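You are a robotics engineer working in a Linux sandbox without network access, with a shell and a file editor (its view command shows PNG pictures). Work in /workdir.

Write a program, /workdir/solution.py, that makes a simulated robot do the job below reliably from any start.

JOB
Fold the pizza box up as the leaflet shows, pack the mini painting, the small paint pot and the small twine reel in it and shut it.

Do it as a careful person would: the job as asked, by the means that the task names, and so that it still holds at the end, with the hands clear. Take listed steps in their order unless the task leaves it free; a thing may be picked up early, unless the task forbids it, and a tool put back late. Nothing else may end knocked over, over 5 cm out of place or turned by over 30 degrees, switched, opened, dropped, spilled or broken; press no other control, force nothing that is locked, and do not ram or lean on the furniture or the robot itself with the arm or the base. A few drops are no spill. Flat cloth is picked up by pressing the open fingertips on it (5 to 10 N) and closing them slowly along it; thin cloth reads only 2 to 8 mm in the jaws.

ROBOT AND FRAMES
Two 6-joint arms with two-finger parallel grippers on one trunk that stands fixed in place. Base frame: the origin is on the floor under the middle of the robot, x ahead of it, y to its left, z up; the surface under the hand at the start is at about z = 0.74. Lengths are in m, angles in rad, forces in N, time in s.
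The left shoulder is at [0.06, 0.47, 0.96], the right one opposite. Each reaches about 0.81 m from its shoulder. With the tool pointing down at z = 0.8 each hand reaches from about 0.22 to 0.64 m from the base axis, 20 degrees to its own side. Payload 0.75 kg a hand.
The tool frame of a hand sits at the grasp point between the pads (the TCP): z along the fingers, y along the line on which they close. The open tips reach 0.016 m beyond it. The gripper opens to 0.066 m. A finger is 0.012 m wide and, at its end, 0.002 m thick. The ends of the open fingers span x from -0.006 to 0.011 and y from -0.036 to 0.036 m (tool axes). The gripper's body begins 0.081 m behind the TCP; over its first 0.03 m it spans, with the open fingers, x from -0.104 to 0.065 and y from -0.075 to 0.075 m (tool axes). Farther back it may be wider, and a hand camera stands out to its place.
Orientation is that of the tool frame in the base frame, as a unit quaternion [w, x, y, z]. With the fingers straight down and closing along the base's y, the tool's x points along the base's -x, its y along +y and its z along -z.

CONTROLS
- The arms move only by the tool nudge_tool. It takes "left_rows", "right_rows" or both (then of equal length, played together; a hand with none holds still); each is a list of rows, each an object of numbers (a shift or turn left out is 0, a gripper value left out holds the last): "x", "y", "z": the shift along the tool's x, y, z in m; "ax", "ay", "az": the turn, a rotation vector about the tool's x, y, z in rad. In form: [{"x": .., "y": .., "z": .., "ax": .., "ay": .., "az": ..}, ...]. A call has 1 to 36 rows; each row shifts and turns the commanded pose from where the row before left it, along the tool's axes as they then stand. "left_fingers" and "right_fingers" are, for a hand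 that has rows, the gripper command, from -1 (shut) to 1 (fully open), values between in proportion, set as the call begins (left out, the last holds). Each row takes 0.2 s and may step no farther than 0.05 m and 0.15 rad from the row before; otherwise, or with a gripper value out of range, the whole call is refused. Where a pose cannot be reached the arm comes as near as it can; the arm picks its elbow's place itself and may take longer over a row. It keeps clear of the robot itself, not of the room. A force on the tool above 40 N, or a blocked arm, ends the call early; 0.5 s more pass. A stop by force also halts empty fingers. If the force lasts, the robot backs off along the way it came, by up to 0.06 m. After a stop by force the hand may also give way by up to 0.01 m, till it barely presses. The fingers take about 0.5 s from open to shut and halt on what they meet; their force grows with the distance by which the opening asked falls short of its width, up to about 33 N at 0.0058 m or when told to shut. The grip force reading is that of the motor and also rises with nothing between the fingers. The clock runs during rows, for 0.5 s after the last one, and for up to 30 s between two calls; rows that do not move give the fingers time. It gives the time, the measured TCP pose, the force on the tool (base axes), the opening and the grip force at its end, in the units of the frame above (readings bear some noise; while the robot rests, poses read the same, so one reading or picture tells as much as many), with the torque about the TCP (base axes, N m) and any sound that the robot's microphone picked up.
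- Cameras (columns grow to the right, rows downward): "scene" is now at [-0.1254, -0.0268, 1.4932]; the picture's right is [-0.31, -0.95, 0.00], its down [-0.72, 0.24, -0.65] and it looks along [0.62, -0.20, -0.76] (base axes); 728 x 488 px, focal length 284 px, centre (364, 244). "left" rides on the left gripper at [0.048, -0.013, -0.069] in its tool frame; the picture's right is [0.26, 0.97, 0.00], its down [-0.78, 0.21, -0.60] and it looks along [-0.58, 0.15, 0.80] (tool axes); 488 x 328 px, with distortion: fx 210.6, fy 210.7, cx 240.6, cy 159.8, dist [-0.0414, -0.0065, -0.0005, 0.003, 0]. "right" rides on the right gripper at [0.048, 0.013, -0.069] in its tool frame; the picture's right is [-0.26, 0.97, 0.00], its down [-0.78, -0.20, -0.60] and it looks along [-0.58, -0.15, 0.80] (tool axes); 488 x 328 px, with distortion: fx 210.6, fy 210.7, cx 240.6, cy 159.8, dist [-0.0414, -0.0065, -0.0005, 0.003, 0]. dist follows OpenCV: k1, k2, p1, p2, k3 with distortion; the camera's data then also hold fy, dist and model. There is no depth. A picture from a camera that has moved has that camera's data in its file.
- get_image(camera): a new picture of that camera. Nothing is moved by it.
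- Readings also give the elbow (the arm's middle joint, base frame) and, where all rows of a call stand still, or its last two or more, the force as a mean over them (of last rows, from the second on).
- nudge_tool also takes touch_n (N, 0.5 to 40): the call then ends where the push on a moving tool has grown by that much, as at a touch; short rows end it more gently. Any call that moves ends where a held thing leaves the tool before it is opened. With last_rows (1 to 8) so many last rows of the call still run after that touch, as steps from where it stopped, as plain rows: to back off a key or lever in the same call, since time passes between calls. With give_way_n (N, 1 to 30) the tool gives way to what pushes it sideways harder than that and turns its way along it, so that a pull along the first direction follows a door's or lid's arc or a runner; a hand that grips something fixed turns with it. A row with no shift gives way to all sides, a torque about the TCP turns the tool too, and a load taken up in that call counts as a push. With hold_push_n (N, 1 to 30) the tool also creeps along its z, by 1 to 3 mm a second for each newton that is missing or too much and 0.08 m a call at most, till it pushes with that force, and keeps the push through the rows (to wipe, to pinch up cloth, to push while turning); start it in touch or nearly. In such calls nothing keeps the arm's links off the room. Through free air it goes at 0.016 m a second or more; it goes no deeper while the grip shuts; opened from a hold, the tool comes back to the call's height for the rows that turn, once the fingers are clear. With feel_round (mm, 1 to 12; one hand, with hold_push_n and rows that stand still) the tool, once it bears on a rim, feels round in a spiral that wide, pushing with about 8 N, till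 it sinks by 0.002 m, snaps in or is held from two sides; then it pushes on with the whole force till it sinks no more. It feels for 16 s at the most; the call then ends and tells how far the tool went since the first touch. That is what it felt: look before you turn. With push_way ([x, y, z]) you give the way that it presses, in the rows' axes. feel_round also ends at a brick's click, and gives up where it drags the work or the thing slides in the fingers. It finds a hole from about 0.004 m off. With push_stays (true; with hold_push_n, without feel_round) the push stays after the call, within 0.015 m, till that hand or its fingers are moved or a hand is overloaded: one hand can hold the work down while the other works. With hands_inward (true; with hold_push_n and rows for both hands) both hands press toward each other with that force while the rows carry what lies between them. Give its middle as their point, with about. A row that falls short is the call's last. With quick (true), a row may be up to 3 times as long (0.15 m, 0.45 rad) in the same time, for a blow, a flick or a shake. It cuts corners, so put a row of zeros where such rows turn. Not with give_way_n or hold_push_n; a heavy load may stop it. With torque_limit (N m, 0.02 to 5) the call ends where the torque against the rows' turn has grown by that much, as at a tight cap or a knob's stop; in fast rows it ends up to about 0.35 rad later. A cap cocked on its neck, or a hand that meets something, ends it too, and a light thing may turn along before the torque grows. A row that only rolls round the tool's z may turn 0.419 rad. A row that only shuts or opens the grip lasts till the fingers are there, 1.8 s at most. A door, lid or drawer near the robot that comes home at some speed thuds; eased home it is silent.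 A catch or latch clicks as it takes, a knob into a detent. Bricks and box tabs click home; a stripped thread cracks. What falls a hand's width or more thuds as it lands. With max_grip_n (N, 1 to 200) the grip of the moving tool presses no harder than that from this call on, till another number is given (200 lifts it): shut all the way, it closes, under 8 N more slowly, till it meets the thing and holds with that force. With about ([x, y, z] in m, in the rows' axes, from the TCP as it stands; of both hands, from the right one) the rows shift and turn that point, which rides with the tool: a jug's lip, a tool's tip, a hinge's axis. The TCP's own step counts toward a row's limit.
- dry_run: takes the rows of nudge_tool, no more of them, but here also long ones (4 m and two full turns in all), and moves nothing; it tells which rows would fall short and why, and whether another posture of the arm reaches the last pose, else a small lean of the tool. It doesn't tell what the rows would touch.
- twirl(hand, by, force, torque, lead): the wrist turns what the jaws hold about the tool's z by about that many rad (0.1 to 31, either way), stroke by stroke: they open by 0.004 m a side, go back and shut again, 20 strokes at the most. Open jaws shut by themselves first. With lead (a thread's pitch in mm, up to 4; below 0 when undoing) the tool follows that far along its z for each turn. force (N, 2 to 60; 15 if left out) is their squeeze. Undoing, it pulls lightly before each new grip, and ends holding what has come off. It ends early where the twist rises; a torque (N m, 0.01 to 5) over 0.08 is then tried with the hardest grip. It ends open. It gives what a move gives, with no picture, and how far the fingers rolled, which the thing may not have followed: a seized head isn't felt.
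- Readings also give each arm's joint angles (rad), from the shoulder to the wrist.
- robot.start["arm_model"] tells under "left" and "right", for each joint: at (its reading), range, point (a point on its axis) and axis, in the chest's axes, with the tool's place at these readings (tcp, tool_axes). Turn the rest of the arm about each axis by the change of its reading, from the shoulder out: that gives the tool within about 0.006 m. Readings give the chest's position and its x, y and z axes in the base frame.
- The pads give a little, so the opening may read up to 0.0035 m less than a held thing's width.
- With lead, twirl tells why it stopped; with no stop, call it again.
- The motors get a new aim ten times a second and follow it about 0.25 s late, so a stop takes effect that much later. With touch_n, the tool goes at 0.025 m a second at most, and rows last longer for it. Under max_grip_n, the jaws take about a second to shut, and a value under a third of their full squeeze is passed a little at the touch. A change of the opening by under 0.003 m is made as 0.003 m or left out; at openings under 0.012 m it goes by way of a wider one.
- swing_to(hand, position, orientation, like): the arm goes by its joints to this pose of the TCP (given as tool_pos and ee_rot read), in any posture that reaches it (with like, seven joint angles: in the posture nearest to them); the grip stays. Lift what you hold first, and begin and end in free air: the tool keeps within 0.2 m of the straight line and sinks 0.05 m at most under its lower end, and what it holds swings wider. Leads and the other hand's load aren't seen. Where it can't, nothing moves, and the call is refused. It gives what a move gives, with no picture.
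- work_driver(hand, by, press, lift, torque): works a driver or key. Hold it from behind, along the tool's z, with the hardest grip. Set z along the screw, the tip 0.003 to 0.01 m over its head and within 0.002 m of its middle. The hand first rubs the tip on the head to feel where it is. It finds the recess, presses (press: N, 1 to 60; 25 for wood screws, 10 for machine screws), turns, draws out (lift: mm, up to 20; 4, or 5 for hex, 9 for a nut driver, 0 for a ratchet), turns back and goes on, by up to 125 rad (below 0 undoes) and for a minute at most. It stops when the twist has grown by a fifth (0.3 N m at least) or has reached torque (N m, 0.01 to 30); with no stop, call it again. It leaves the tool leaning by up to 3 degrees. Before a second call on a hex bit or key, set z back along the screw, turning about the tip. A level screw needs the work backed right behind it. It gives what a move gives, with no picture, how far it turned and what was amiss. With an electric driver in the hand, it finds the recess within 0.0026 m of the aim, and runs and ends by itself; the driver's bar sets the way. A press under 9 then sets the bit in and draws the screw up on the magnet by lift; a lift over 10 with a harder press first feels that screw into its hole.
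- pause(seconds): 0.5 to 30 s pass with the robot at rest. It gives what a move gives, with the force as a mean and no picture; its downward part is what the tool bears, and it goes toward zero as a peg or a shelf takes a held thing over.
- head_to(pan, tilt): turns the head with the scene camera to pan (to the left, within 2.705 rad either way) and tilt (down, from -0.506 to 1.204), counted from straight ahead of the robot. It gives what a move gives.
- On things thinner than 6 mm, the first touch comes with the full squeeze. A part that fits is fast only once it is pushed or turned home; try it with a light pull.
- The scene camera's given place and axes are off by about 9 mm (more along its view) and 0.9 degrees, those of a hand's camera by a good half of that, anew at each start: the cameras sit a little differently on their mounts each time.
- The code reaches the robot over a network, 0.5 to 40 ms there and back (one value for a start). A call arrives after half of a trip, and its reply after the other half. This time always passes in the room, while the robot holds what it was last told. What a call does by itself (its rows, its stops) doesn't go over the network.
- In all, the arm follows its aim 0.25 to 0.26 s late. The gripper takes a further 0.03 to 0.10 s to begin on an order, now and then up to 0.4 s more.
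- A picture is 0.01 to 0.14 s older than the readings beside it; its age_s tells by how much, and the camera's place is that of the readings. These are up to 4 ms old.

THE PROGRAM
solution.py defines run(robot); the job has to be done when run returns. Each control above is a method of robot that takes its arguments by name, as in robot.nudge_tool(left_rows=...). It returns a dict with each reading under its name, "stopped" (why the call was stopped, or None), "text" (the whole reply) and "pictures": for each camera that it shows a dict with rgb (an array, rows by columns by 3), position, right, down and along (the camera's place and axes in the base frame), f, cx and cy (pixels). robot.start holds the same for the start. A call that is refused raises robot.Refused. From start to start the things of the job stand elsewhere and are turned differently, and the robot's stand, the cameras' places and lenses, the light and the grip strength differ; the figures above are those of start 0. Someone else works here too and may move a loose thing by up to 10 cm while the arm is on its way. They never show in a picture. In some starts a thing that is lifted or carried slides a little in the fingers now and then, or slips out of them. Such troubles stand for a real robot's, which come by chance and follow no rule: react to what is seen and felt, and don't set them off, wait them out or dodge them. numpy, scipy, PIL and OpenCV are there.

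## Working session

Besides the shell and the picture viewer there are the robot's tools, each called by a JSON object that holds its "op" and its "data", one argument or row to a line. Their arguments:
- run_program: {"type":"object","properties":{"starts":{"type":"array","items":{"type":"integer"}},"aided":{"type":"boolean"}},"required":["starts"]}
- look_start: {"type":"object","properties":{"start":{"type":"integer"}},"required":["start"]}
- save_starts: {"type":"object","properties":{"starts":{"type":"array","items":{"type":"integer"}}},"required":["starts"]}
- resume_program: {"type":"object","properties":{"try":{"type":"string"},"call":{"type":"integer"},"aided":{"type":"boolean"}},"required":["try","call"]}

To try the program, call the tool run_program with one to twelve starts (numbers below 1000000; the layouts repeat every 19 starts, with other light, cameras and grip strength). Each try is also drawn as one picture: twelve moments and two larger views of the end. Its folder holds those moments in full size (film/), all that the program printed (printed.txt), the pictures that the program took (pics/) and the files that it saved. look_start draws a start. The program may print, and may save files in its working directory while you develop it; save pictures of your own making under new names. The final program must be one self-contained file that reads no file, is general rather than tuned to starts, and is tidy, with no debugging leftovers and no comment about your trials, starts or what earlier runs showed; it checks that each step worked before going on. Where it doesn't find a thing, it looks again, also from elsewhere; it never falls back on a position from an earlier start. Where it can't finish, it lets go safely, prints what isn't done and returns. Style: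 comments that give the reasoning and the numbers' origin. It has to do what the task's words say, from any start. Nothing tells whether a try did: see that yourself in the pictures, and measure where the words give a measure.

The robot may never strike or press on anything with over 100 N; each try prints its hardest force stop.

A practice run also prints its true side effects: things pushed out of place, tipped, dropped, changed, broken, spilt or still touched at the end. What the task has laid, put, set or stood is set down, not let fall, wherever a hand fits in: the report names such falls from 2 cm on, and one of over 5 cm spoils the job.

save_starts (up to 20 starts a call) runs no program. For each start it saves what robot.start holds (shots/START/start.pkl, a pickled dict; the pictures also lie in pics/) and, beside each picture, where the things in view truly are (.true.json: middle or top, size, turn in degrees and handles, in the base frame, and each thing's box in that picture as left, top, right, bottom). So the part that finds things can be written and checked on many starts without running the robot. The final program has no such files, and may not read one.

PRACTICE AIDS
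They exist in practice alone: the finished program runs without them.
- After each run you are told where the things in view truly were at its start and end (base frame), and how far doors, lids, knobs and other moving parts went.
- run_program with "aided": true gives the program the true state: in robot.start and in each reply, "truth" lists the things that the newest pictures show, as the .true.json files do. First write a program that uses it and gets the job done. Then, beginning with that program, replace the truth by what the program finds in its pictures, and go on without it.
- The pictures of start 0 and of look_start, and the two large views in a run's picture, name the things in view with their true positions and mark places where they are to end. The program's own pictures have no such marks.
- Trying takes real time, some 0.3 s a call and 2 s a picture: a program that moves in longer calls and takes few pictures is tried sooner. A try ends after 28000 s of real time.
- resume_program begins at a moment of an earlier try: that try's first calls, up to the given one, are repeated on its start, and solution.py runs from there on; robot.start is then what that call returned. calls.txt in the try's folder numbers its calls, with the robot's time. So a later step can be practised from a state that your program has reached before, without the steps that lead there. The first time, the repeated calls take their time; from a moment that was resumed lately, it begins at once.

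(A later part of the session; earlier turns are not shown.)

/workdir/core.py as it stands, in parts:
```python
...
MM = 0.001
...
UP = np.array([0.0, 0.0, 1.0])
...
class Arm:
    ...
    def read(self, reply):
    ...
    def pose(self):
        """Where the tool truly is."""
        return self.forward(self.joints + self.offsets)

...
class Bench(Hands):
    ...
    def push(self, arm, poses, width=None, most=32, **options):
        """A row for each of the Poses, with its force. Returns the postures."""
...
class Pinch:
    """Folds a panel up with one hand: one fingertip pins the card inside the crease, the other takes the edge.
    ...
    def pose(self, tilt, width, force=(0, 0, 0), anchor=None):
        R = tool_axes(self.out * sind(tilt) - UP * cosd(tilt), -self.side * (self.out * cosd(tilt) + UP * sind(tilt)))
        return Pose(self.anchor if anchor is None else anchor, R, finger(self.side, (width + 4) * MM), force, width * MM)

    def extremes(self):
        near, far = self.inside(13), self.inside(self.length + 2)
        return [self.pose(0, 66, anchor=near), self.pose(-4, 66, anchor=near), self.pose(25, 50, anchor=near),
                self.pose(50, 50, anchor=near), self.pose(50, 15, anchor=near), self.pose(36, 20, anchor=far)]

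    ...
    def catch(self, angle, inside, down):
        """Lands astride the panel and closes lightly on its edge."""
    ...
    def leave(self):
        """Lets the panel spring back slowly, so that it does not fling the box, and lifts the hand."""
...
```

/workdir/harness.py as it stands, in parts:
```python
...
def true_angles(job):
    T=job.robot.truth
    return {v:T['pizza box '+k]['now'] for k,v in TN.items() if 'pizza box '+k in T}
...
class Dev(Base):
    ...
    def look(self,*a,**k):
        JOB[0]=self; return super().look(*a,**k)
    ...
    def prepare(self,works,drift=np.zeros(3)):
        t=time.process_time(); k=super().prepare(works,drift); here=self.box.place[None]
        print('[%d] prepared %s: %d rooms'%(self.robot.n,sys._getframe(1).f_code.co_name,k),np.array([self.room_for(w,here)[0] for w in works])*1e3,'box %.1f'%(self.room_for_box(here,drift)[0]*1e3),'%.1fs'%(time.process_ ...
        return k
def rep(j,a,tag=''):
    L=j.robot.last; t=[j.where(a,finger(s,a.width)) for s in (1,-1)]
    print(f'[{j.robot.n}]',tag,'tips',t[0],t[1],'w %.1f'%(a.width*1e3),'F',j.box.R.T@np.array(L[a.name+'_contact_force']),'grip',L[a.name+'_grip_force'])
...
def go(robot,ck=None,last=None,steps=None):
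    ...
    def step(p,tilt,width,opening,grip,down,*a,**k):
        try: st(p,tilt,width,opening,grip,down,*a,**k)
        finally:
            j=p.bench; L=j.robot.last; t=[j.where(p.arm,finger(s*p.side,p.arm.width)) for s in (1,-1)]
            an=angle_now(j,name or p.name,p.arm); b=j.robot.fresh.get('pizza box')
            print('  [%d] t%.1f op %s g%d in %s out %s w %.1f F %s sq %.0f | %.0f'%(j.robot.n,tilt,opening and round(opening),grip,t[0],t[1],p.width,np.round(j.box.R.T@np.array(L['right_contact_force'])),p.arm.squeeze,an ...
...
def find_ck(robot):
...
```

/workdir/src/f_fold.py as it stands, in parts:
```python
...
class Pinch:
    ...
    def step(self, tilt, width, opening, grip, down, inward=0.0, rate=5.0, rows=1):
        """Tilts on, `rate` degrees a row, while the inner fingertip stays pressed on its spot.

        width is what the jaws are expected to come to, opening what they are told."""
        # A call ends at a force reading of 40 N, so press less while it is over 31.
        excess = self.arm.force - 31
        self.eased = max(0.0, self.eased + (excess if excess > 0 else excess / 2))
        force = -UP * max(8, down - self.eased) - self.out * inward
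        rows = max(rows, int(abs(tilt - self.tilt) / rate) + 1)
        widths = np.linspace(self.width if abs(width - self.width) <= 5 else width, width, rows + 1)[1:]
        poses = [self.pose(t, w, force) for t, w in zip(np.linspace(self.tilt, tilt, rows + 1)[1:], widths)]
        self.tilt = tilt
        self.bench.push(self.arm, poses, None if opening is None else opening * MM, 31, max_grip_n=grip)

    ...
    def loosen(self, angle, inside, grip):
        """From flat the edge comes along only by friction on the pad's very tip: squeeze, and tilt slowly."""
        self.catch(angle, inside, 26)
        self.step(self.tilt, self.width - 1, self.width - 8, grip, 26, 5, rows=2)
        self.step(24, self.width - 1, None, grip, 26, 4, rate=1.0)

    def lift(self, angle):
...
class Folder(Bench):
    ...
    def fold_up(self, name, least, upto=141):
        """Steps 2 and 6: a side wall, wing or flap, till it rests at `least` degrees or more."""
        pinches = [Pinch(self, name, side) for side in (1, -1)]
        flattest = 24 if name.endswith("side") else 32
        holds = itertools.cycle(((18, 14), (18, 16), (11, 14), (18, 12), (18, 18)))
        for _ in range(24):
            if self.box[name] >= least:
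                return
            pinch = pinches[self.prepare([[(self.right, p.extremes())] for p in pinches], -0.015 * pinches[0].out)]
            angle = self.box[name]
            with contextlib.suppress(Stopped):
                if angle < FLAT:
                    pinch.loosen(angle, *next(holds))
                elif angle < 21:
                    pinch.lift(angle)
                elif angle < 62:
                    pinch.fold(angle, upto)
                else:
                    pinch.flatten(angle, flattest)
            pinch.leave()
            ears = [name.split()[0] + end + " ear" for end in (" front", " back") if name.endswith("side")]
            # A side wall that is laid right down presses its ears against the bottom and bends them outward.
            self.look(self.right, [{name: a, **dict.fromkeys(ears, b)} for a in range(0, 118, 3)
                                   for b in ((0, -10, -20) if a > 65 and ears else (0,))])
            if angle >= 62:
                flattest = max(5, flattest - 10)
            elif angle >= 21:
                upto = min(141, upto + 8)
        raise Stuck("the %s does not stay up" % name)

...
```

```bash
cd /workdir; cat harness.py solution.py mk.py lg.sh; ls; ls runs | tail -20
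```

```text
"""dev helpers: call counting, checkpoints, truth printing"""
import signal, time, pickle, os, sys, numpy as np, cv2, traceback
import core
from core import *
np.set_printoptions(precision=1,suppress=True,linewidth=200)
def _late(*a): raise SystemExit('WATCHDOG')
signal.signal(signal.SIGALRM,_late); T0=time.time(); LIMIT=[2400]
def pet():
    if time.time()-T0>LIMIT[0]: _late()
    signal.alarm(240)
class Spy:
    def __init__(s,robot,n=0):
        pet(); s.r=robot; s.n=n; s.start=robot.start; s.Refused=robot.Refused
        s.truth={t['name']:t for t in robot.start.get('truth',[])}; s.fresh={}; s.pics=[]; s.raw={}; s.last=robot.start; s.npic=0
    def __getattr__(s,k):
        def f(**kw):
            s.n+=1; pet()
            r=getattr(s.r,k)(**kw)
            if k!='get_image': s.last=r
            else:
                s.npic+=1
                s.fresh={t['name']:t for t in r.get('truth',[])}; s.truth.update(s.fresh); s.raw[kw['camera']]=r['pictures'][kw['camera']]
            if r['stopped']: print('   [%d] STOPPED'%s.n,r['stopped'][:150],'@',caller())
            for l in r['text'].split('\n'):
                if any(w in l.lower() for w in ('sound','click','thud','hear','short','slip')): print('   [%d]'%s.n,l[:150],'@',caller())
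            return r
        return f
def caller():
    fs=[f for f in traceback.extract_stack() if f.filename.endswith('core.py') and f.name not in ('play','move','follow','push','grip')]
    return ' '.join('%s:%d'%(f.name,f.lineno) for f in fs[-3:])
def save(job,name):
    r=job.robot; job.robot=None
    pickle.dump((r.n,{k:v for k,v in job.__dict__.items() if k!='look'}),open(f'ck_{name}.pkl','wb')); job.robot=r
    print('CHECKPOINT',name,'call',r.n,'t=%.0f real %.0f cpu %.0f'%(r.last['time'],time.time()-T0,time.process_time()))
def load(robot,path,cls=None):
    n,d=pickle.load(open('/workdir/runs/'+path+'.pkl','rb'))
    j=(cls or Dev).__new__(cls or Dev); j.__dict__.update(pinned=None,carrying=False); j.__dict__.update(d); j.robot=Spy(robot,n)
    return j
TN={'left side':'far side','right side':'near side','left front ear':'far front ear','right front ear':'near front ear','left back ear':'far back ear','right back ear':'near back ear','front wall':'front','wall top':'top','inner wall':'inner','back wall':'back','lid':'lid','left lid wing':'far wing','right lid wing':'near wing','lid flap':'flap'}
SH={'far side':'fS','near side':'nS','far front ear':'fFE','near front ear':'nFE','far back ear':'fBE','near back ear':'nBE','front':'F','top':'T','inner':'I','back':'B','lid':'L','far wing':'fW','near wing':'nW','flap':'P'}
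def true_angles(job):
    T=job.robot.truth
    return {v:T['pizza box '+k]['now'] for k,v in TN.items() if 'pizza box '+k in T}
def true_place(job):
    b=job.robot.truth.get('pizza box')
    return np.array([*b['centre'][:2],wrap(np.radians(b['yaw']+180))]) if b else None
def keep_pic(job,cam,tag):
    p=job.robot.raw[cam]; im=p['rgb'][...,::-1].copy()
    if cam=='scene':
        c=Camera.of(p).project(np.array([job.box.place[0],job.box.place[1]-0.05,0.79])); k=p['f']*0.4
        M=np.array([[k/244,0,c[0]-k],[0,k/244,c[1]-k*328/488]])
        im=cv2.warpAffine(im,M,(488,328),flags=cv2.INTER_CUBIC|cv2.WARP_INVERSE_MAP)
    else: im=im[::-1,::-1].copy()
    cv2.putText(im,'%d %s'%(job.robot.n,tag),(4,16),0,0.55,(0,0,255),2)
    job.robot.pics.append(im); P=job.robot.pics[-16:]; w=4 if len(P)>6 else 3
    P=P+[im*0]*(-len(P)%w)
    cv2.imwrite('sheet.png',np.vstack([np.hstack(P[i:i+w]) for i in range(0,len(P),w)]))
def snap(job,cam='scene',tag=''):
    job.robot.get_image(camera=cam); keep_pic(job,cam,tag)
    print('[%d]'%job.robot.n,tag,' '.join('%s=%.0f'%(SH[k],v) for k,v in true_angles(job).items() if abs(v)>1),true_place(job)*[1000,1000,57.3] if true_place(job) is not None else '')
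_track=core.track
JOB=[None]
def logged_track(box,above,camera,guesses,arm=None,near=None):
    j=JOB[0]; t=time.process_time(); out=_track(box,above,camera,guesses,arm,near); b,play,share=out
    if j is None: return out
    ta,tp=true_angles(j),true_place(j)
    worked={n for g in guesses for n in g}
    s=' '.join('%s=%.0f'%(SH[k],b[k])+('(%+.0f)'%(b[k]-ta[k]) if k in ta and abs(b[k]-ta[k])>2.5 else '')+('!!' if k in ta and abs(b[k]-ta[k])>8 else '') for k in SH if k in worked or abs(b[k]-box[k])>4 or abs(b[k]-ta.get(k,b[k]))>4)
    e=''
    if tp is not None:
        d=(b.place-tp)*[1000,1000,57.3]
        if getattr(j,'gauge',None) is None: j.gauge=d
        e='err %s'%(d-j.gauge)
    print('[%d] look %s %s | at %s %s play %.0f share %.2f %.1fs'%(j.robot.n,arm.name[0] if arm else '-',s,np.round(b.place*[1000,1000,57.3]),e,np.abs(play).max()*1e3,share,time.process_time()-t))
    import copy
    pickle.dump(dict(box=(box.place,box.angles),above=j.robot.raw['scene'],err=j.scene_error,guesses=guesses,arm=arm,near=(j.robot.raw[arm.name],near.joints,near.width) if arm else None,truth=(tp,ta),gauge=getattr(j,'gauge',None),out=(b.place,b.angles,play,share)),open('look_%04d.pkl'%j.robot.n,'wb'))
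    if guesses or share<0.6: keep_pic(j,arm.name if arm else 'scene',' '.join(SH[k] for k in worked))
    return out
core.track=logged_track
Base=getattr(core,'Job',Folder)
TRACE=[None]
class Dev(Base):
    def play(self,arm,*a,**k):
        try: return super().play(arm,*a,**k)
        finally:
            c=caller()
            if TRACE[0] and TRACE[0](arm,c): trace(self,arm,c.split()[-1])
    def swing(self,arm,p,R):
        if arm.lost: print('   resync',arm.name[0],np.round((arm.pose()[0]-arm.forward(arm.goal)[0])*1e3))
        return super().swing(arm,p,R)
    def look(self,*a,**k):
        JOB[0]=self; return super().look(*a,**k)
    def shift(self,handle,place):
        print('[%d] shift'%self.robot.n,'press' if handle.force.any() else 'clamp',handle.at,'from',np.round(self.box.place*[1000,1000,57.3]),'to',np.round(place*[1000,1000,57.3]))
        return super().shift(handle,place)
    def prepare(self,works,drift=np.zeros(3)):
        t=time.process_time(); k=super().prepare(works,drift); here=self.box.place[None]
        print('[%d] prepared %s: %d rooms'%(self.robot.n,sys._getframe(1).f_code.co_name,k),np.array([self.room_for(w,here)[0] for w in works])*1e3,'box %.1f'%(self.room_for_box(here,drift)[0]*1e3),'%.1fs'%(time.process_time()-t))
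        return k
def rep(j,a,tag=''):
    L=j.robot.last; t=[j.where(a,finger(s,a.width)) for s in (1,-1)]
    print(f'[{j.robot.n}]',tag,'tips',t[0],t[1],'w %.1f'%(a.width*1e3),'F',j.box.R.T@np.array(L[a.name+'_contact_force']),'grip',L[a.name+'_grip_force'])
STEPS=[('cal',lambda j:j.survey()),
 ('fs',lambda j:j.fold_up('far side',80)),('ns',lambda j:j.fold_up('near side',79)),
 ('e1',lambda j:j.fold_ear('near','back')),('e2',lambda j:j.fold_ear('far','back')),('e3',lambda j:j.fold_ear('far','front')),('e4',lambda j:j.fold_ear('near','front')),
 ('rf',lambda j:j.raise_front()),('roll',lambda j:j.roll_front()),
 ('fw',lambda j:j.fold_up('far wing',86)),('nw',lambda j:j.fold_up('near wing',86)),('flap',lambda j:j.fold_up('flap',48,125)),
 ('back',lambda j:j.raise_back()),('lid',lambda j:j.shut_lid())]
def quiet():
    global OUT
    OUT=sys.stdout; sys.stdout=open('log.txt','w',buffering=1)
def go(robot,ck=None,last=None,steps=None):
    quiet()
    steps=steps or STEPS; names=[n for n,_ in steps]
    if robot.start['time']>1 and not ck: ck=find_ck(robot); print('from',ck)
    if ck: j=load(robot,ck); first=names.index(ck.split('ck_')[1])+1
    else: j=Dev(Spy(robot)); first=0
    JOB[0]=j
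    try:
        for n,f in steps[first:names.index(last)+1 if last else None]:
            f(j); save(j,n)
    except (Stuck,Stopped,robot.Refused) as e:
        print('FAILED in',n,repr(e),traceback.format_exc()[-500:] if not isinstance(e,Stuck) else '')
    if j.box is not None: snap(j,'scene','end')
    print(''.join(open('log.txt').readlines()[-2:]),file=OUT)
    return j
def angle_now(j,name,arm=None):
    for c in ([arm.name] if arm else [])+['scene']:
        j.robot.get_image(camera=c)
        k=[a for a,b in TN.items() if b==name][0]
        if 'pizza box '+k in j.robot.fresh: return j.robot.fresh['pizza box '+k]['now']
    return np.nan
def verbose_pinch(name):
    st=Pinch.step
    def step(p,tilt,width,opening,grip,down,*a,**k):
        try: st(p,tilt,width,opening,grip,down,*a,**k)
        finally:
            j=p.bench; L=j.robot.last; t=[j.where(p.arm,finger(s*p.side,p.arm.width)) for s in (1,-1)]
            an=angle_now(j,name or p.name,p.arm); b=j.robot.fresh.get('pizza box')
            print('  [%d] t%.1f op %s g%d in %s out %s w %.1f F %s sq %.0f | %.0f'%(j.robot.n,tilt,opening and round(opening),grip,t[0],t[1],p.width,np.round(j.box.R.T@np.array(L['right_contact_force'])),p.arm.squeeze,an),b['centre'][:2] if b else '')
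    Pinch.step=step

def trace(j,a,tag):
    L=j.robot.last; t=[j.where(a,finger(s,a.width)) for s in (1,-1)]; n=j.robot.n
    gp,gR=a.forward(a.goal); miss=(a.pose()[0]-gp)@j.box.R/MM
    old=true_angles(j)
    for c in CAMS:
        c=a.name if c=='hand' else c
        j.robot.get_image(camera=c); keep_pic(j,c,tag)
    tp=true_place(j); d=np.r_[(tp[:2]-j.box.place[:2])@j.box.R[:2,:2]*1e3,np.degrees(tp[2]-j.box.place[2])]+(j.gauge*0 if getattr(j,'gauge',None) is not None else 0)
    print(f'  [{n}]',tag,a.name[0],np.round(t[0]),np.round(t[1]),'miss',np.round(miss),'w%.0f'%(a.width*1e3),'F',np.round(j.box.R.T@np.array(L[a.name+'_contact_force'])),'g%.0f'%L[a.name+'_grip_force'],'|',' '.join('%s=%.1f'%(SH[k],v) for k,v in true_angles(j).items() if abs(v-old.get(k,0))>0.7),'box',np.round(d),'z%.0f'%((j.robot.truth['pizza box']['centre'][2]-0.741)*1e3))
CAMS=['scene']
def find_ck(robot):
    import glob,re
    for f in sorted(glob.glob('/workdir/runs/*/log.txt'),reverse=True):
        for m in re.finditer(r'CHECKPOINT (\w+) call (\d+) t=(\d+)',open(f).read()):
            if abs(int(m[3])-robot.start['time'])<0.6:
                p=f.split('/')[-2]+'/ck_'+m[1]
                a=pickle.load(open('/workdir/runs/'+p+'.pkl','rb'))[1]['arms']['right']
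                if np.abs(a.forward(a.joints)[0]-robot.start['right_tool_pos']).max()<0.003: return p
    raise SystemExit('no checkpoint')

def limited(n,f):
    def g(j):
        k=[0]; look=j.look
        def l(arm=None,guesses=()):
            look(arm,guesses); k[0]+=bool(guesses)
            if k[0]>=n: raise Stuck('enough')
        j.look=l
        try: f(j)
        finally: del j.look
    return g
def on(arm,*names,cam='scene'):
    CAMS[:]=[cam]
    TRACE[0]=lambda a,c: arm in(a.name,'both') and any(n in c for n in names) and not any(n in c for n in('prepare','approach','travel','leave','withdraw','hold_down'))
S=dict(STEPS)
import sys; sys.path.insert(0,'/workdir')
from harness import *
def run(robot):
    verbose_pinch(None)
    st=Pinch.step
    def step(p,tilt,width,opening,grip,down,inward=0.0,rate=5.0,rows=1):
        if rate==1.0:
            for t in (4,12,17,24): st(p,t,width,opening,grip,down,inward,rate,rows)
            keep_pic(p.bench,'right','loosen')
        else: st(p,tilt,width,opening,grip,down,inward,rate,rows)
    Pinch.step=step
    ck=find_ck(robot).split('ck_')[1]; go(robot,steps=[(ck,None),('nw',limited(3,S['nw']))])
import glob
open('core.py','w').write(''.join(open(f).read() for f in sorted(glob.glob('src/*.py'))))
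#!/bin/bash
# brief log
grep -v "^\[[0-9]*\] look [rl-]  |" runs/$1/log.txt | grep -v "prepared fold_up" | sed -e 's/stopped in row/row/; s/the force on the tool passed its limit at/F/; s/(the readings.*@/@/; s/; the commanded pose.*@/@/; s/ play [0-9]*//; s/ [0-9.]*s$//; s/err \[[^]]*\]//; s/  */ /g' | cut -c1-${2:-150}
__pycache__
bl.py
bl2.py
core.py
dev.py
harness.py
lg.sh
mk.py
mont.py
old
ops.py
pics
ra.py
rig.py
rl.py
runs
shots
solution.py
src
start0
t1.py
t10.py
t11.py
t12.py
t13.py
t14.py
t2.py
t3.py
t4.py
t5.py
t6.py
t7.py
t8.py
t9.py
tg.py
tk.py
tmp
tr.py
077_start13
078_start13
079_start3
080_start13
081_start13
082_start3
083_start13
084_start3
085_start1
085_start11
085_start18
085_start5
086_start18
087_start18
088_start18
089_start18
090_start18
091_start18
092_start18
093_start18
```

```bash
cd /workdir; ./lg.sh 093_start18 200 | head -60
```

```text
from 090_start18/ck_fw
[592] shift clamp [-91.6 0. 28. ] from [373. -26. -24.] to [488. -64. -16.]
 [610] t-2.8 op None g200 in [ -69. -252.1 2.2] out [-131.1 -249.9 -0.5] w 62.2 F [ 2. 4. 15.] sq 0 | 0 [0.488, -0.062]
 [612] t-2.8 op 50 g9 in [ -70.4 -252.1 2.1] out [-127.9 -251.5 -0.2] w 57.5 F [-2. 0. 20.] sq 9 | 0 [0.487, -0.062]
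 [614] t-2.8 op 50 g14 in [ -70.3 -252. 1.9] out [-127.7 -251.4 -0.4] w 57.5 F [-4. 3. 20.] sq 12 | 0 [0.487, -0.062]
 [616] t4.0 op None g14 in [ -70.3 -252.3 1.9] out [-127.2 -251.8 5.7] w 57.0 F [-8. -3. 21.] sq 12 | 9 [0.487, -0.062]
 [618] t12.0 op None g14 in [ -71.1 -252.2 2.3] out [-118. -251.8 11.7] w 47.8 F [-7. -5. 22.] sq 0 | 0 [0.486, -0.062]
 [620] t17.0 op None g14 in [ -71.2 -252.4 2.3] out [-116.6 -252. 15.6] w 47.3 F [-9. -4. 22.] sq 0 | 0 [0.486, -0.062]
 [622] t24.0 op None g14 in [ -71.1 -252.5 2.3] out [-115.1 -251.9 21.1] w 47.8 F [-11. -5. 23.] sq 0 | 0 [0.486, -0.062]
 [624] t24.0 op None g12 in [ -71.2 -252.4 2.8] out [-115.6 -252. 22.3] w 48.5 F [-8. -6. 14.] sq 0 | 0 [0.486, -0.062]
 [626] t16.0 op 54 g12 in [ -70.9 -252.2 2.4] out [-121.4 -251.7 17.4] w 52.7 F [3. 2. 9.] sq 0 | 0 [0.487, -0.062]
 [628] t8.0 op 60 g12 in [ -68.9 -251.6 2.5] out [-128. -251.1 11. ] w 59.7 F [5. 5. 5.] sq 0 | 0 [0.488, -0.062]
 [630] t0.0 op 66 g12 in [ -68.2 -251.5 2.2] out [-134.2 -251. 2.6] w 66.0 F [5. 5. 2.] sq 0 | 0 [0.488, -0.062]
[633] look r nW=1 | at [491. -62. -17.] share 0.97
 [638] t-2.8 op None g200 in [ -70. -253.1 2.2] out [-131.9 -251.2 -0.5] w 62.0 F [ 1. 1. 15.] sq 0 | 0 [0.488, -0.062]
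 [640] t-2.8 op 50 g9 in [ -71.4 -253.5 1.9] out [-127.8 -252.8 -0.6] w 56.5 F [-4. -1. 18.] sq 8 | 0 [0.487, -0.062]
 [642] t-2.8 op 48 g16 in [ -71.5 -253.5 1.7] out [-127.4 -252.7 -0.7] w 56.0 F [-5. 4. 21.] sq 16 | 0 [0.487, -0.062]
 [644] t4.0 op None g16 in [ -71.6 -253.2 1.9] out [-127. -252.6 5.8] w 55.5 F [-8. -1. 19.] sq 14 | 10 [0.487, -0.062]
 [646] t12.0 op None g16 in [ -72.8 -253.6 2. ] out [-119.6 -253.3 11.6] w 47.8 F [-7. -3. 20.] sq 0 | 0 [0.486, -0.062]
 [648] t17.0 op None g16 in [ -72.9 -253.6 2. ] out [-118.2 -253.3 15.4] w 47.3 F [-9. -4. 22.] sq 0 | 0 [0.486, -0.062]
 [650] t24.0 op None g16 in [ -72.7 -253.6 2.2] out [-115.6 -253.3 20.4] w 46.5 F [-10. -6. 26.] sq 0 | 0 [0.486, -0.062]
 [652] t24.0 op None g12 in [ -72.8 -253.6 2.6] out [-116.6 -253.5 22.1] w 48.0 F [-7. -5. 12.] sq 0 | 0 [0.486, -0.062]
 [654] t16.0 op 53 g12 in [ -72.1 -253.4 2.2] out [-122.5 -253.3 17. ] w 52.5 F [3. 4. 4.] sq 0 | 0 [0.486, -0.062]
 [656] t8.0 op 60 g12 in [ -70.8 -253. 2.2] out [-129.3 -252.8 10.7] w 59.2 F [5. 3. 6.] sq 0 | 0 [0.487, -0.061]
 [658] t0.0 op 66 g12 in [ -69.1 -252.9 1.9] out [-135.1 -252.8 2. ] w 66.0 F [5. 7. 4.] sq 0 | 0 [0.488, -0.061]
[661] look r nW=1 | at [491. -62. -17.] share 0.97
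 [666] t-2.8 op None g200 in [ -77.8 -251.6 2.1] out [-133.1 -250.6 -0.6] w 55.3 F [ 0. -1. 20.] sq 0 | 0 [0.488, -0.062]
 [668] t-2.8 op 43 g9 in [ -79.6 -251.8 1.8] out [-128. -251.6 -0.4] w 48.5 F [-3. -0. 18.] sq 10 | 0 [0.486, -0.062]
 [670] t-2.8 op 40 g14 in [ -79.5 -251.7 1.7] out [-127.8 -251.6 -0.6] w 48.3 F [-5. 2. 22.] sq 13 | 0 [0.486, -0.062]
 [672] t4.0 op None g14 in [ -79.7 -252.1 1.9] out [-127.6 -252. 5.1] w 48.0 F [-8. -3. 20.] sq 12 | 8 [0.486, -0.062]
 [674] t12.0 op None g14 in [ -80.1 -252.2 2. ] out [-121.7 -252. 10.5] w 42.5 F [-7. -5. 22.] sq 0 | 0 [0.486, -0.062]
 [676] t17.0 op None g14 in [ -80.4 -252.1 2.1] out [-118.8 -251.9 13.2] w 40.0 F [-8. -4. 20.] sq 0 | 0 [0.486, -0.062]
 [678] t24.0 op None g14 in [ -80.5 -252.1 2. ] out [-116.5 -251.9 17.2] w 39.0 F [-10. -6. 25.] sq 0 | 0 [0.486, -0.062]
 [680] t24.0 op None g12 in [ -80.3 -252.2 2.4] out [-117.1 -251.9 18.7] w 40.3 F [-7. -5. 12.] sq 0 | 0 [0.486, -0.062]
 [682] t18.0 op 46 g12 in [ -80.1 -252.2 2.5] out [-122.4 -251.8 16.4] w 44.5 F [ 2. 1. 10.] sq 0 | 0 [0.486, -0.062]
 [684] t12.0 op 52 g12 in [ -78.4 -251.1 2.2] out [-129.2 -250.8 13.2] w 52.0 F [5. 3. 6.] sq 0 | 0 [0.488, -0.061]
 [686] t6.0 op 59 g12 in [ -78.1 -251.4 2.1] out [-136.9 -250.9 8.6] w 59.2 F [7. 6. 3.] sq 1 | 0 [0.487, -0.062]
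 [688] t0.0 op 66 g12 in [ -78.3 -252.2 1.7] out [-144.3 -251.5 2.1] w 66.0 F [6. 7. 3.] sq 0 | 0 [0.487, -0.062]
[691] look r nW=2 | at [490. -63. -17.] share 0.96
FAILED in nw Stuck('enough') 
[692] end fS=89 nS=89 fFE=90 nFE=90 fBE=92 nBE=93 F=90 T=80 I=99 fW=86 [487. -63. -17.]
```

```bash
cd /workdir; cat > solution.py <<'EOF'
import sys; sys.path.insert(0,'/workdir')
from harness import *
def variant(j,name,inside,grip,rate,dig,down=26):
    pinches=[Pinch(j,name,s) for s in (1,-1)]
    p=pinches[j.prepare([[(j.right,p.extremes())] for p in pinches],-0.015*pinches[0].out)]
    with contextlib.suppress(Stopped):
        p.catch(0,inside,26)
        if dig: p.step(p.tilt-dig,p.width,None,9,down,2,rows=2)
        p.step(p.tilt,p.width-1,p.width-8,grip,down,grip*0.36,rows=2)
        rep(j,j.right,'squeezed')
        p.step(24,p.width-1,None,grip,down,grip*0.3,rate=rate)
        rep(j,j.right,'tilted')
    p.leave()
    j.look(j.right,[{name:a} for a in range(0,60,3)])
    print('VARIANT',name,inside,grip,rate,dig,'->',true_angles(j)[name])
    return true_angles(j)[name]>4
def exp(j):
    for name in ('near wing',):
        for v in ((18,14,3,0),(18,14,3,1.5),(18,20,3,1.5),(18,20,6,1.5),(18,14,6,0),(18,26,3,1.5)):
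            if variant(j,name,*v): break
def run(robot):
    ck=find_ck(robot).split('ck_')[1]; go(robot,steps=[(ck,None),('nw',exp)])
EOF
```

```text
(no output)
```

{"op": "resume_program", "data": {
  "try": "090_start18",
  "call": 592,
  "aided": true
}}

```text
start 18: the program ran to its end; ended at 1017 s after 110 calls; force stops 1, the hardest at 40 N; side effects: none; picture: runs/094_start18/film.png
truly, at the start (base frame, m): pizza box middle [0.5, -0.242, 0.741], turned 178.0 degrees; mini painting middle [0.53, 0.095, 0.752], turned -110.0 degrees; pizza box inside top [0.5, -0.244, 0.743], turned 178.0 degrees; small paint pot middle [0.445, 0.125, 0.754], turned -110.0 degrees; small twine reel middle [0.372, 0.152, 0.754], turned -110.0 degrees; pizza box right side middle [0.384, -0.237, 0.741], turned to 0.0 degrees (shut 90.0, open 0.0); pizza box right front ear middle [0.39, -0.115, 0.741], turned to -0.0 degrees (shut 90.0, open 0.0); pizza box front wall middle [0.505, -0.121, 0.741], turned to -0.0 degrees (shut 90.0, open 0.0); pizza box right back ear middle [0.38, -0.357, 0.741], turned to 0.0 degrees (shut 90.0, open 0.0); pizza box wall top middle [0.506, -0.094, 0.741], turned to -0.0 degrees (shut 90.0, open 0.0); pizza box back wall middle [0.495, -0.363, 0.741], turned to -0.0 degrees (shut 90.0, open 0.0); pizza box inner wall middle [0.507, -0.067, 0.741], turned to 0.0 degrees (shut 90.0, open 0.0); kit tray middle [0.454, 0.122, 0.745], turned -110.0 degrees; pizza box left side middle [0.615, -0.247, 0.741], turned to 0.0 degrees (shut 90.0, open 0.0); pizza box left front ear middle [0.62, -0.124, 0.741], turned to -0.0 degrees (shut 90.0, open 0.0); pizza box left back ear middle [0.61, -0.367, 0.741],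 turned to 0.0 degrees (shut 90.0, open 0.0)
truly, at the end (base frame, m): pizza box middle [0.496, -0.075, 0.742], turned 166.0 degrees; mini painting middle [0.53, 0.095, 0.752], turned -110.0 degrees; pizza box inside top [0.495, -0.077, 0.743], turned 166.0 degrees; small paint pot middle [0.445, 0.125, 0.754], turned -110.0 degrees; small twine reel middle [0.372, 0.152, 0.754], turned -110.0 degrees; pizza box right lid wing middle [0.334, -0.281, 0.742], turned to 0.2 degrees (shut 90.0, open 0.0); pizza box lid middle [0.437, -0.304, 0.741], turned to 0.0 degrees (shut 90.0, open 0.0); pizza box lid flap middle [0.409, -0.412, 0.742], turned to 0.4 degrees (shut 90.0, open 0.0); pizza box back wall middle [0.466, -0.192, 0.742], turned to -0.0 degrees (shut 90.0, open 0.0); pizza box left lid wing middle [0.522, -0.329, 0.76], turned to 86.1 degrees (shut 90.0, open 0.0); pizza box left back ear middle [0.536, -0.181, 0.766], turned to 92.3 degrees (shut 90.0, open 0.0); pizza box right side middle [0.406, -0.052, 0.766], turned to 88.7 degrees (shut 90.0, open 0.0); pizza box left side middle [0.585, -0.098, 0.766], turned to 88.7 degrees (shut 90.0, open 0.0); pizza box inner wall middle [0.518, 0.012, 0.767], turned to 98.9 degrees (shut 90.0, open 0.0); pizza box wall top middle [0.519, 0.015, 0.79], turned to 80.1 degrees (shut 90.0, open 0.0); pizza box front wall middle [0.52, 0.018, 0.766], turned to 89.5 degrees (shut 90.0, open 0.0)
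truly, parts that move: pizza box right side turns from 90 (shut) to 0 (open) degrees: 0 at the start, 0 to 88.7 on the way, 88.7 at the end; pizza box right front ear turns from 90 (shut) to 0 (open) degrees: -0 at the start, -0 to 89.6 on the way, 89.6 at the end; pizza box front wall turns from 90 (shut) to 0 (open) degrees: -0 at the start, -0 to 89.5 on the way, 89.5 at the end; pizza box right back ear turns from 90 (shut) to 0 (open) degrees: 0 at the start, 0 to 93.3 on the way, 93.2 at the end; pizza box wall top turns from 90 (shut) to 0 (open) degrees: -0 at the start, -0 to 80.1 on the way, 80.1 at the end; pizza box back wall turns from 90 (shut) to 0 (open) degrees: -0 at the start, -0.1 to 0.1 on the way, -0 at the end; pizza box inner wall turns from 90 (shut) to 0 (open) degrees: 0 at the start, 0 to 99 on the way, 98.9 at the end; pizza box left side turns from 90 (shut) to 0 (open) degrees: 0 at the start, 0 to 88.7 on the way, 88.7 at the end
CHECKPOINT nw call 701 t=1016 real 74 cpu 9
[702] end fS=89 nS=89 fFE=90 nFE=90 fBE=92 nBE=93 F=90 T=80 I=99 fW=86 [496. -75. -14.]
```

```bash
cd /workdir; ./lg.sh 094_start18 200 | head -60
```

```text
from 090_start18/ck_fw
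[592] shift clamp [-91.6 0. 28. ] from [373. -26. -24.] to [488. -64. -16.]
[606] prepared variant: 0 rooms [17.4 18. ] box 8.7
[611] squeezed tips [ -71.6 -253.6 1.9] [-127.3 -253.4 -0.4] w 55.8 F [-3.2 5.4 15.5] grip 12.8
[612] tilted tips [ -73.4 -254.1 2.5] [-117.6 -253.8 21.3] w 48.0 F [-11.1 -6.7 24.6] grip 0.2
[619] look r nW=1 | at [490. -64. -17.] share 0.96
VARIANT near wing 18 14 3 0 -> 0.3
[623] prepared variant: 1 rooms [17.3 17.8] box 9.4
[629] squeezed tips [-127.2 -253.3 -0.9] [ -83.6 -253.7 1.8] w 43.7 F [-14.2 -4.5 35.5] grip 5.0
[630] tilted tips [-112.9 -253.2 17.9] [ -76.1 -253.5 2.3] w 40.0 F [-11.7 -6.8 20.8] grip 0.0
[638] look r nW=-0 | at [493. -66. -16.] share 0.95
VARIANT near wing 18 14 3 1.5 -> 0.2
[639] prepared variant: 1 rooms [17.3 17.9] box 9.4
[645] squeezed tips [-128.7 -254.1 -0.9] [ -84.6 -254.6 1.7] w 44.2 F [-17.3 -4.7 34. ] grip 5.1
[646] tilted tips [-109.4 -256.1 17.9] [ -71.8 -257. 2.2] w 40.8 F [-12.4 -7.2 18.7] grip 0.0
[654] look r nW=1 | at [498. -70. -16.] share 0.94
VARIANT near wing 18 20 3 1.5 -> 0.8
[658] prepared variant: 0 rooms [17.5 18. ] box 4.2
[664] squeezed tips [ -85. -252.9 2. ] [-128.9 -252.7 -0.9] w 44.0 F [-14.7 -2.6 33.1] grip 5.7
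[665] tilted tips [ -75.1 -253.4 2.2] [-111.8 -253.5 17.4] w 39.8 F [-13.2 -4.3 23. ] grip 0.1
[673] look r nW=1 | at [501. -73. -15.] share 0.93
VARIANT near wing 18 20 6 1.5 -> 0.2
[674] prepared variant: 0 rooms [17.4 18. ] box 3.1
[679] squeezed tips [ -74.7 -254. 1.6] [-128.6 -253.7 -0.7] w 54.0 F [-1.6 4.4 18.8] grip 12.4
[680] tilted tips [ -75.1 -254.4 2.1] [-115.8 -254.3 19.2] w 44.2 F [-9.3 -3.3 23.3] grip 0.1
[687] look r nW=1 | at [498. -75. -15.] share 0.95
VARIANT near wing 18 14 6 0 -> 0.3
[688] prepared variant: 0 rooms [17.1 17.6] box 2.5
 [694] STOPPED row 2 (right hand): F 40 N @ step:1401
[701] look r nW=0 | at [498. -76. -14.] share 0.93
VARIANT near wing 18 26 3 1.5 -> 0.2
CHECKPOINT nw call 701 t=1016 real 74 cpu 9
[702] end fS=89 nS=89 fFE=90 nFE=90 fBE=92 nBE=93 F=90 T=80 I=99 fW=86 [496. -75. -14.]
```

```bash
cd /workdir; cat > solution.py <<'EOF'
import sys; sys.path.insert(0,'/workdir')
from harness import *
MOST=[31]
def step(self, tilt, width, opening, grip, down, inward=0.0, rate=5.0, rows=1):
    excess = self.arm.force - MOST[0]
    self.eased = max(0.0, self.eased + (excess if excess > 0 else excess / 2))
    force = -UP * max(8, down - self.eased) - self.out * inward
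    rows = max(rows, int(abs(tilt - self.tilt) / rate) + 1)
    widths = np.linspace(self.width if abs(width - self.width) <= 5 else width, width, rows + 1)[1:]
    poses = [self.pose(t, w, force) for t, w in zip(np.linspace(self.tilt, tilt, rows + 1)[1:], widths)]
    self.tilt = tilt
    self.bench.push(self.arm, poses, None if opening is None else opening * MM, MOST[0], max_grip_n=grip)
Pinch.step=step
def variant(j,name,inside,grip,rate,down,most):
    pinches=[Pinch(j,name,s) for s in (1,-1)]
    p=pinches[j.prepare([[(j.right,p.extremes())] for p in pinches],-0.015*pinches[0].out)]
    with contextlib.suppress(Stopped):
        p.catch(0,inside,26)
        MOST[0]=most
        p.step(p.tilt+0.3,p.width,None,9,down,3,rows=2)
        rep(j,j.right,'pressed')
        p.step(p.tilt,p.width-1,p.width-8,grip,down,grip*0.3,rows=2)
        rep(j,j.right,'squeezed')
        for t in (5,10,24):
            p.step(t,p.width-.3,None,grip,down,grip*0.3,rate=rate)
            rep(j,j.right,'tilted')
    MOST[0]=31
    p.leave()
    j.look(j.right,[{name:a} for a in range(0,60,3)])
    print('VARIANT',name,inside,grip,rate,down,most,'->',true_angles(j)[name])
    return true_angles(j)[name]>4
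def exp(j):
    for name in ('near wing','flap'):
        for v in ((18,19,2,33,42),(18,23,2,36,45),(18,27,2,38,48),(8,20,2,34,43)):
            if variant(j,name,*v): break
def run(robot):
    ck=find_ck(robot).split('ck_')[1]; go(robot,steps=[(ck,None),('nw',exp)])
EOF
```

```text
(no output)
```

{"op": "resume_program", "data": {
  "try": "090_start18",
  "call": 592,
  "aided": true
}}

```text
start 18: the program ran to its end; ended at 959 s after 58 calls; force stops 2, the hardest at 40 N; side effects: none; picture: runs/095_start18/film.png
truly, at the start (base frame, m): pizza box middle [0.5, -0.242, 0.741], turned 178.0 degrees; mini painting middle [0.53, 0.095, 0.752], turned -110.0 degrees; pizza box inside top [0.5, -0.244, 0.743], turned 178.0 degrees; small paint pot middle [0.445, 0.125, 0.754], turned -110.0 degrees; small twine reel middle [0.372, 0.152, 0.754], turned -110.0 degrees; pizza box right side middle [0.384, -0.237, 0.741], turned to 0.0 degrees (shut 90.0, open 0.0); pizza box right front ear middle [0.39, -0.115, 0.741], turned to -0.0 degrees (shut 90.0, open 0.0); pizza box front wall middle [0.505, -0.121, 0.741], turned to -0.0 degrees (shut 90.0, open 0.0); pizza box right back ear middle [0.38, -0.357, 0.741], turned to 0.0 degrees (shut 90.0, open 0.0); pizza box wall top middle [0.506, -0.094, 0.741], turned to -0.0 degrees (shut 90.0, open 0.0); pizza box back wall middle [0.495, -0.363, 0.741], turned to -0.0 degrees (shut 90.0, open 0.0); pizza box inner wall middle [0.507, -0.067, 0.741], turned to 0.0 degrees (shut 90.0, open 0.0); kit tray middle [0.454, 0.122, 0.745], turned -110.0 degrees; pizza box left side middle [0.615, -0.247, 0.741], turned to 0.0 degrees (shut 90.0, open 0.0); pizza box left front ear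 middle [0.62, -0.124, 0.741], turned to -0.0 degrees (shut 90.0, open 0.0); pizza box left back ear middle [0.61, -0.367, 0.741], turned to 0.0 degrees (shut 90.0, open 0.0)
truly, at the end (base frame, m): pizza box middle [0.477, -0.085, 0.742], turned 168.0 degrees; mini painting middle [0.53, 0.095, 0.752], turned -110.0 degrees; pizza box inside top [0.476, -0.087, 0.743], turned 168.0 degrees; small paint pot middle [0.445, 0.125, 0.754], turned -110.0 degrees; small twine reel middle [0.372, 0.152, 0.754], turned -110.0 degrees; pizza box lid flap middle [0.406, -0.425, 0.745], turned to 9.7 degrees (shut 90.0, open 0.0); pizza box lid middle [0.428, -0.316, 0.741], turned to 0.1 degrees (shut 90.0, open 0.0); pizza box left lid wing middle [0.514, -0.338, 0.76], turned to 86.2 degrees (shut 90.0, open 0.0); pizza box right lid wing middle [0.324, -0.298, 0.745], turned to 10.1 degrees (shut 90.0, open 0.0); pizza box back wall middle [0.452, -0.203, 0.742], turned to -0.1 degrees (shut 90.0, open 0.0); pizza box left back ear middle [0.521, -0.189, 0.766], turned to 92.3 degrees (shut 90.0, open 0.0); pizza box right side middle [0.387, -0.066, 0.766], turned to 89.1 degrees (shut 90.0, open 0.0); pizza box left side middle [0.567, -0.104, 0.766], turned to 88.7 degrees (shut 90.0, open 0.0); box leaflet middle [0.758, -0.199, 0.873], turned -79.0 degrees; pizza box inner wall middle [0.495, 0.003, 0.767], turned to 98.9 degrees (shut 90.0, open 0.0); pizza box wall top middle [0.496, 0.006, 0.79], turned to 80.1 degrees (shut 90.0, open 0.0)
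truly, parts that move: pizza box right side turns from 90 (shut) to 0 (open) degrees: 0 at the start, 0 to 89.1 on the way, 89.1 at the end; pizza box right front ear turns from 90 (shut) to 0 (open) degrees: -0 at the start, -0 to 89.6 on the way, 89.6 at the end; pizza box front wall turns from 90 (shut) to 0 (open) degrees: -0 at the start, -0 to 89.5 on the way, 89.5 at the end; pizza box right back ear turns from 90 (shut) to 0 (open) degrees: 0 at the start, 0 to 93.3 on the way, 93.2 at the end; pizza box wall top turns from 90 (shut) to 0 (open) degrees: -0 at the start, -0 to 80.1 on the way, 80.1 at the end; pizza box back wall turns from 90 (shut) to 0 (open) degrees: -0 at the start, -0.4 to 0.1 on the way, -0.1 at the end; pizza box inner wall turns from 90 (shut) to 0 (open) degrees: 0 at the start, 0 to 99 on the way, 98.9 at the end; pizza box left side turns from 90 (shut) to 0 (open) degrees: 0 at the start, 0 to 88.7 on the way, 88.7 at the end
CHECKPOINT nw call 649 t=959 real 46 cpu 8
[650] end fS=89 nS=89 fFE=90 nFE=90 fBE=92 nBE=93 F=90 T=80 I=99 fW=86 nW=10 P=10 [477. -85. -12.]
```

```bash
cd /workdir; ./lg.sh 095_start18 200 | head -90
```

```text
from 090_start18/ck_fw
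[592] shift clamp [-91.6 0. 28. ] from [373. -26. -24.] to [488. -64. -16.]
[606] prepared variant: 0 rooms [17.5 18.1] box 7.4
[611] pressed tips [ -69.6 -252.9 1.8] [-126.9 -252.7 -0.2] w 57.3 F [-1.7 3.9 24. ] grip 9.3
[612] squeezed tips [ -69.7 -252.9 1.8] [-126.7 -252.6 -0.1] w 57.0 F [-4.6 3.1 24. ] grip 20.0
[613] tilted tips [ -69.8 -252.8 1.9] [-126.1 -252.6 6.7] w 56.5 F [-10.5 -3.4 27.4] grip 17.4
[614] tilted tips [ -69.7 -252.8 1.8] [-124.6 -252.7 11.4] w 55.8 F [-11.7 -3.7 30.1] grip 19.3
 [615] STOPPED row 8 (right hand): F 40 N @ 
[620] look r nW=7(-3) | at [492. -63. -17.] share 0.96
VARIANT near wing 18 19 2 33 42 -> 10.1
[620] shift clamp [-91.6 0. 28. ] from [492. -63. -17.] to [480. -88. -12.]
 resync r [-1. -2. -3.]
[631] look - nS=85(-4) nW=5(-5) | at [479. -86. -12.] share 0.95
[634] look r nS=84(-5) nW=4(-6) | at [480. -86. -12.] share 0.97
[635] prepared variant: 0 rooms [22.8 8.4] box 14.2
[640] pressed tips [ -2.4 -312.8 1.5] [ -1.8 -369.5 -1.2] w 56.8 F [ 4.2 -2.1 26.4] grip 8.6
[641] squeezed tips [ -2.4 -312.9 1.3] [ -1.8 -369.3 -1. ] w 56.5 F [ 1.9 -7.3 33.1] grip 19.5
[642] tilted tips [ -2.4 -313.2 1.6] [ -1.9 -369.1 6.2] w 56.0 F [-2.1 -7.8 29. ] grip 18.3
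[643] tilted tips [ -2.5 -313.1 1.7] [ -2. -367.8 10.8] w 55.5 F [-3.4 -9.2 31.1] grip 16.7
 [644] STOPPED row 7 (right hand): F 40 N @ 
[649] look r nW=3(-7) P=9 | at [480. -86. -12.] share 0.96
VARIANT flap 18 19 2 33 42 -> 9.7
CHECKPOINT nw call 649 t=959 real 46 cpu 8
[650] end fS=89 nS=89 fFE=90 nFE=90 fBE=92 nBE=93 F=90 T=80 I=99 fW=86 nW=10 P=10 [477. -85. -12.]
```

```bash
cd /workdir; python3 - <<'EOF'
s=open('src/f_fold.py').read()
s=s.replace('''    def step(self, tilt, width, opening, grip, down, inward=0.0, rate=5.0, rows=1):''','''    def step(self, tilt, width, opening, grip, down, inward=0.0, rate=5.0, rows=1, most=31):''')
s=s.replace('''None if opening is None else opening * MM, 31, max_grip_n=grip)''','''None if opening is None else opening * MM, most, max_grip_n=grip)''')
s=s.replace('''        """From flat the edge comes along only by friction on the pad's very tip: squeeze, and tilt slowly."""
        self.catch(angle, inside, 26)
        self.step(self.tilt, self.width - 1, self.width - 8, grip, 26, 5, rows=2)
        self.step(24, self.width - 1, None, grip, 26, 4, rate=1.0)
''','''        """From flat the edge comes along only by friction on the pad's very tip.

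        That takes a squeeze of some 20 N, which the inner finger holds only if it presses with all it may."""
        self.catch(angle, inside, 26)
        self.step(self.tilt + 0.3, self.width, None, 9, 33, 3, rows=2, most=42)
        self.step(self.tilt, self.width - 1, self.width - 8, grip, 33, 0.3 * grip, rows=2, most=42)
        for tilt, down in ((5, 33), (11, 33), (17, 30), (23, 27)):
            self.step(tilt, self.width - 0.4, None, grip, down, 0.3 * grip, rate=2.0, most=42)
''')
s=s.replace("((18, 14), (18, 16), (11, 14), (18, 12), (18, 18))","((18, 19), (18, 16), (12, 21), (18, 23), (12, 14))")
open('src/f_fold.py','w').write(s)
EOF
python3 mk.py; cat > solution.py <<'EOF'
import sys; sys.path.insert(0,'/workdir')
from harness import *
def run(robot): go(robot)
EOF
```

```text
(no output)
```

{"op": "resume_program", "data": {
  "try": "090_start18",
  "call": 592,
  "aided": true
}}

```text
start 18: the program ran to its end; ended at 1237 s after 228 calls; force stops 0; side effects: none; picture: runs/096_start18/film.png
truly, at the start (base frame, m): pizza box middle [0.5, -0.242, 0.741], turned 178.0 degrees; mini painting middle [0.53, 0.095, 0.752], turned -110.0 degrees; pizza box inside top [0.5, -0.244, 0.743], turned 178.0 degrees; small paint pot middle [0.445, 0.125, 0.754], turned -110.0 degrees; small twine reel middle [0.372, 0.152, 0.754], turned -110.0 degrees; pizza box right side middle [0.384, -0.237, 0.741], turned to 0.0 degrees (shut 90.0, open 0.0); pizza box right front ear middle [0.39, -0.115, 0.741], turned to -0.0 degrees (shut 90.0, open 0.0); pizza box front wall middle [0.505, -0.121, 0.741], turned to -0.0 degrees (shut 90.0, open 0.0); pizza box right back ear middle [0.38, -0.357, 0.741], turned to 0.0 degrees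 (shut 90.0, open 0.0); pizza box wall top middle [0.506, -0.094, 0.741], turned to -0.0 degrees (shut 90.0, open 0.0); pizza box back wall middle [0.495, -0.363, 0.741], turned to -0.0 degrees (shut 90.0, open 0.0); pizza box inner wall middle [0.507, -0.067, 0.741], turned to 0.0 degrees (shut 90.0, open 0.0); kit tray middle [0.454, 0.122, 0.745], turned -110.0 degrees; pizza box left side middle [0.615, -0.247, 0.741], turned to 0.0 degrees (shut 90.0, open 0.0); pizza box left front ear middle [0.62, -0.124, 0.741], turned to -0.0 degrees (shut 90.0, open 0.0); pizza box left back ear middle [0.61, -0.367, 0.741], turned to 0.0 degrees (shut 90.0, open 0.0)
truly, at the end (base frame, m): pizza box middle [0.344, -0.132, 0.741], turned 169.0 degrees; mini painting middle [0.53, 0.095, 0.752], turned -110.0 degrees; pizza box inside top [0.344, -0.134, 0.743], turned 169.0 degrees; small paint pot middle [0.445, 0.125, 0.754], turned -110.0 degrees; small twine reel middle [0.372, 0.152, 0.754], turned -110.0 degrees; pizza box lid flap middle [0.318, -0.261, 0.966], turned to 52.8 degrees (shut 90.0, open 0.0); pizza box lid middle [0.316, -0.27, 0.862], turned to 49.5 degrees (shut 90.0, open 0.0); pizza box left lid wing middle [0.407, -0.269, 0.866], turned to 86.2 degrees (shut 90.0, open 0.0); pizza box right lid wing middle [0.234, -0.235, 0.866], turned to 88.4 degrees (shut 90.0, open 0.0); pizza box back wall middle [0.321, -0.246, 0.756], turned to 37.0 degrees (shut 90.0, open 0.0); pizza box left back ear middle [0.389, -0.237, 0.766], turned to 89.0 degrees (shut 90.0, open 0.0); pizza box right back ear middle [0.262, -0.211, 0.766], turned to 89.8 degrees (shut 90.0, open 0.0)
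truly, parts that move: pizza box right side turns from 90 (shut) to 0 (open) degrees: 0 at the start, 0 to 88.9 on the way, 88.9 at the end; pizza box right front ear turns from 90 (shut) to 0 (open) degrees: -0 at the start, -0 to 89.6 on the way, 89.6 at the end; pizza box front wall turns from 90 (shut) to 0 (open) degrees: -0 at the start, -0 to 90.5 on the way, 89.5 at the end; pizza box right back ear turns from 90 (shut) to 0 (open) degrees: 0 at the start, 0 to 93.3 on the way, 89.8 at the end; pizza box wall top turns from 90 (shut) to 0 (open) degrees: -0 at the start, -0 to 80.2 on the way, 80.2 at the end; pizza box back wall turns from 90 (shut) to 0 (open) degrees: -0 at the start, -0.1 to 90.7 on the way, 37 at the end; pizza box inner wall turns from 90 (shut) to 0 (open) degrees: 0 at the start, 0 to 99 on the way, 98.8 at the end; pizza box left side turns from 90 (shut) to 0 (open) degrees: 0 at the start, 0 to 88.9 on the way, 88.9 at the end
FAILED in lid Stuck('the box is not as it should look') 
[820] end fS=89 nS=89 fFE=90 nFE=90 fBE=89 nBE=90 F=90 T=80 I=99 B=37 L=50 fW=86 nW=88 P=53 [ 344. -132.  -11.]
```

```bash
cd /workdir; ./lg.sh 096_start18 200 | head -90
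```

```text
from 090_start18/ck_fw
[592] shift clamp [-91.6 0. 28. ] from [373. -26. -24.] to [488. -64. -16.]
[622] look r nW=8(-3) | at [495. -64. -18.] share 0.96
[636] look r nW=34(-4) | at [499. -66. -15.] share 0.91
[658] look r nW=77 | at [503. -67. -16.] share 0.96
[679] look r nW=88 | at [506. -68. -16.] share 0.95
CHECKPOINT nw call 679 t=987 real 61 cpu 7
[679] shift clamp [-91.6 0. 28. ] from [506. -68. -16.] to [480. -88. -12.]
[709] look r P=10(-3) | at [483. -83. -12.] share 0.96
 [717] STOPPED row 1 (right hand): the held thing left the tool@ fold_up:1521 leave:1470 step:1401
[725] look r P=48 | at [484. -83. -12.] share 0.97
CHECKPOINT flap call 725 t=1048 real 96 cpu 11
[725] shift clamp [-91.6 0. 28. ] from [484. -83. -12.] to [352. -64. -4.]
 resync r [-2. -3. -1.]
 resync l [0. 0. 0.]
[745] prepared raise_back: 0 rooms [21.2] box 28.0
[756] look - B=13 L=0 P=44 | at [355. -63. -4.] share 0.84
[764] prepared raise_back: 0 rooms [21.3] box 27.5
[773] look - fBE=98(+5) B=35 L=10 | at [355. -62. -4.] share 0.88
CHECKPOINT back call 773 t=1134 real 144 cpu 17
[773] shift clamp [91.6 0. 28. ] from [355. -62. -4.] to [ 336. -160. -12.]
[784] look - fBE=98(+6) | at [ 341. -147. -13.] share 0.84
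[787] look l fBE=97(+4) | at [ 341. -147. -13.] share 0.87
[792] look r fBE=98(+6) | at [ 341. -147. -13.] share 0.84
[793] prepared shut_lid: 0 rooms [8.3] box 13.9
[811] look - nS=84(-5) fBE=98(+10)!! nBE=94(+5) T=76(-4) B=53 L=48 P=88(+47)!! | at [ 350. -132. -11.] share 0.76
[811] shift clamp [91.6 0. 28. ] from [ 350. -132. -11.] to [ 336. -160. -12.]
[815] look r nS=88 fBE=99(+11)!! nBE=94(+4) F=83(-7) T=76(-4) B=48(+32)!! L=55(-35)!! | at [ 344. -140. -11.] share 0.59
[818] look - nS=82(-6) fBE=98(+9)!! nBE=94(+4) T=76(-4) B=57(+20)!! P=86(+33)!! | at [ 355. -191. -32.] share 0.26
[819] look - nS=82(-7) fBE=98(+9)!! nBE=94(+4) T=76(-4) B=57(+20)!! P=87(+34)!! | at [ 354. -192. -30.] share 0.32
FAILED in lid Stuck('the box is not as it should look') 
[820] end fS=89 nS=89 fFE=90 nFE=90 fBE=89 nBE=90 F=90 T=80 I=99 B=37 L=50 fW=86 nW=88 P=53 [ 344. -132. -11.]
```

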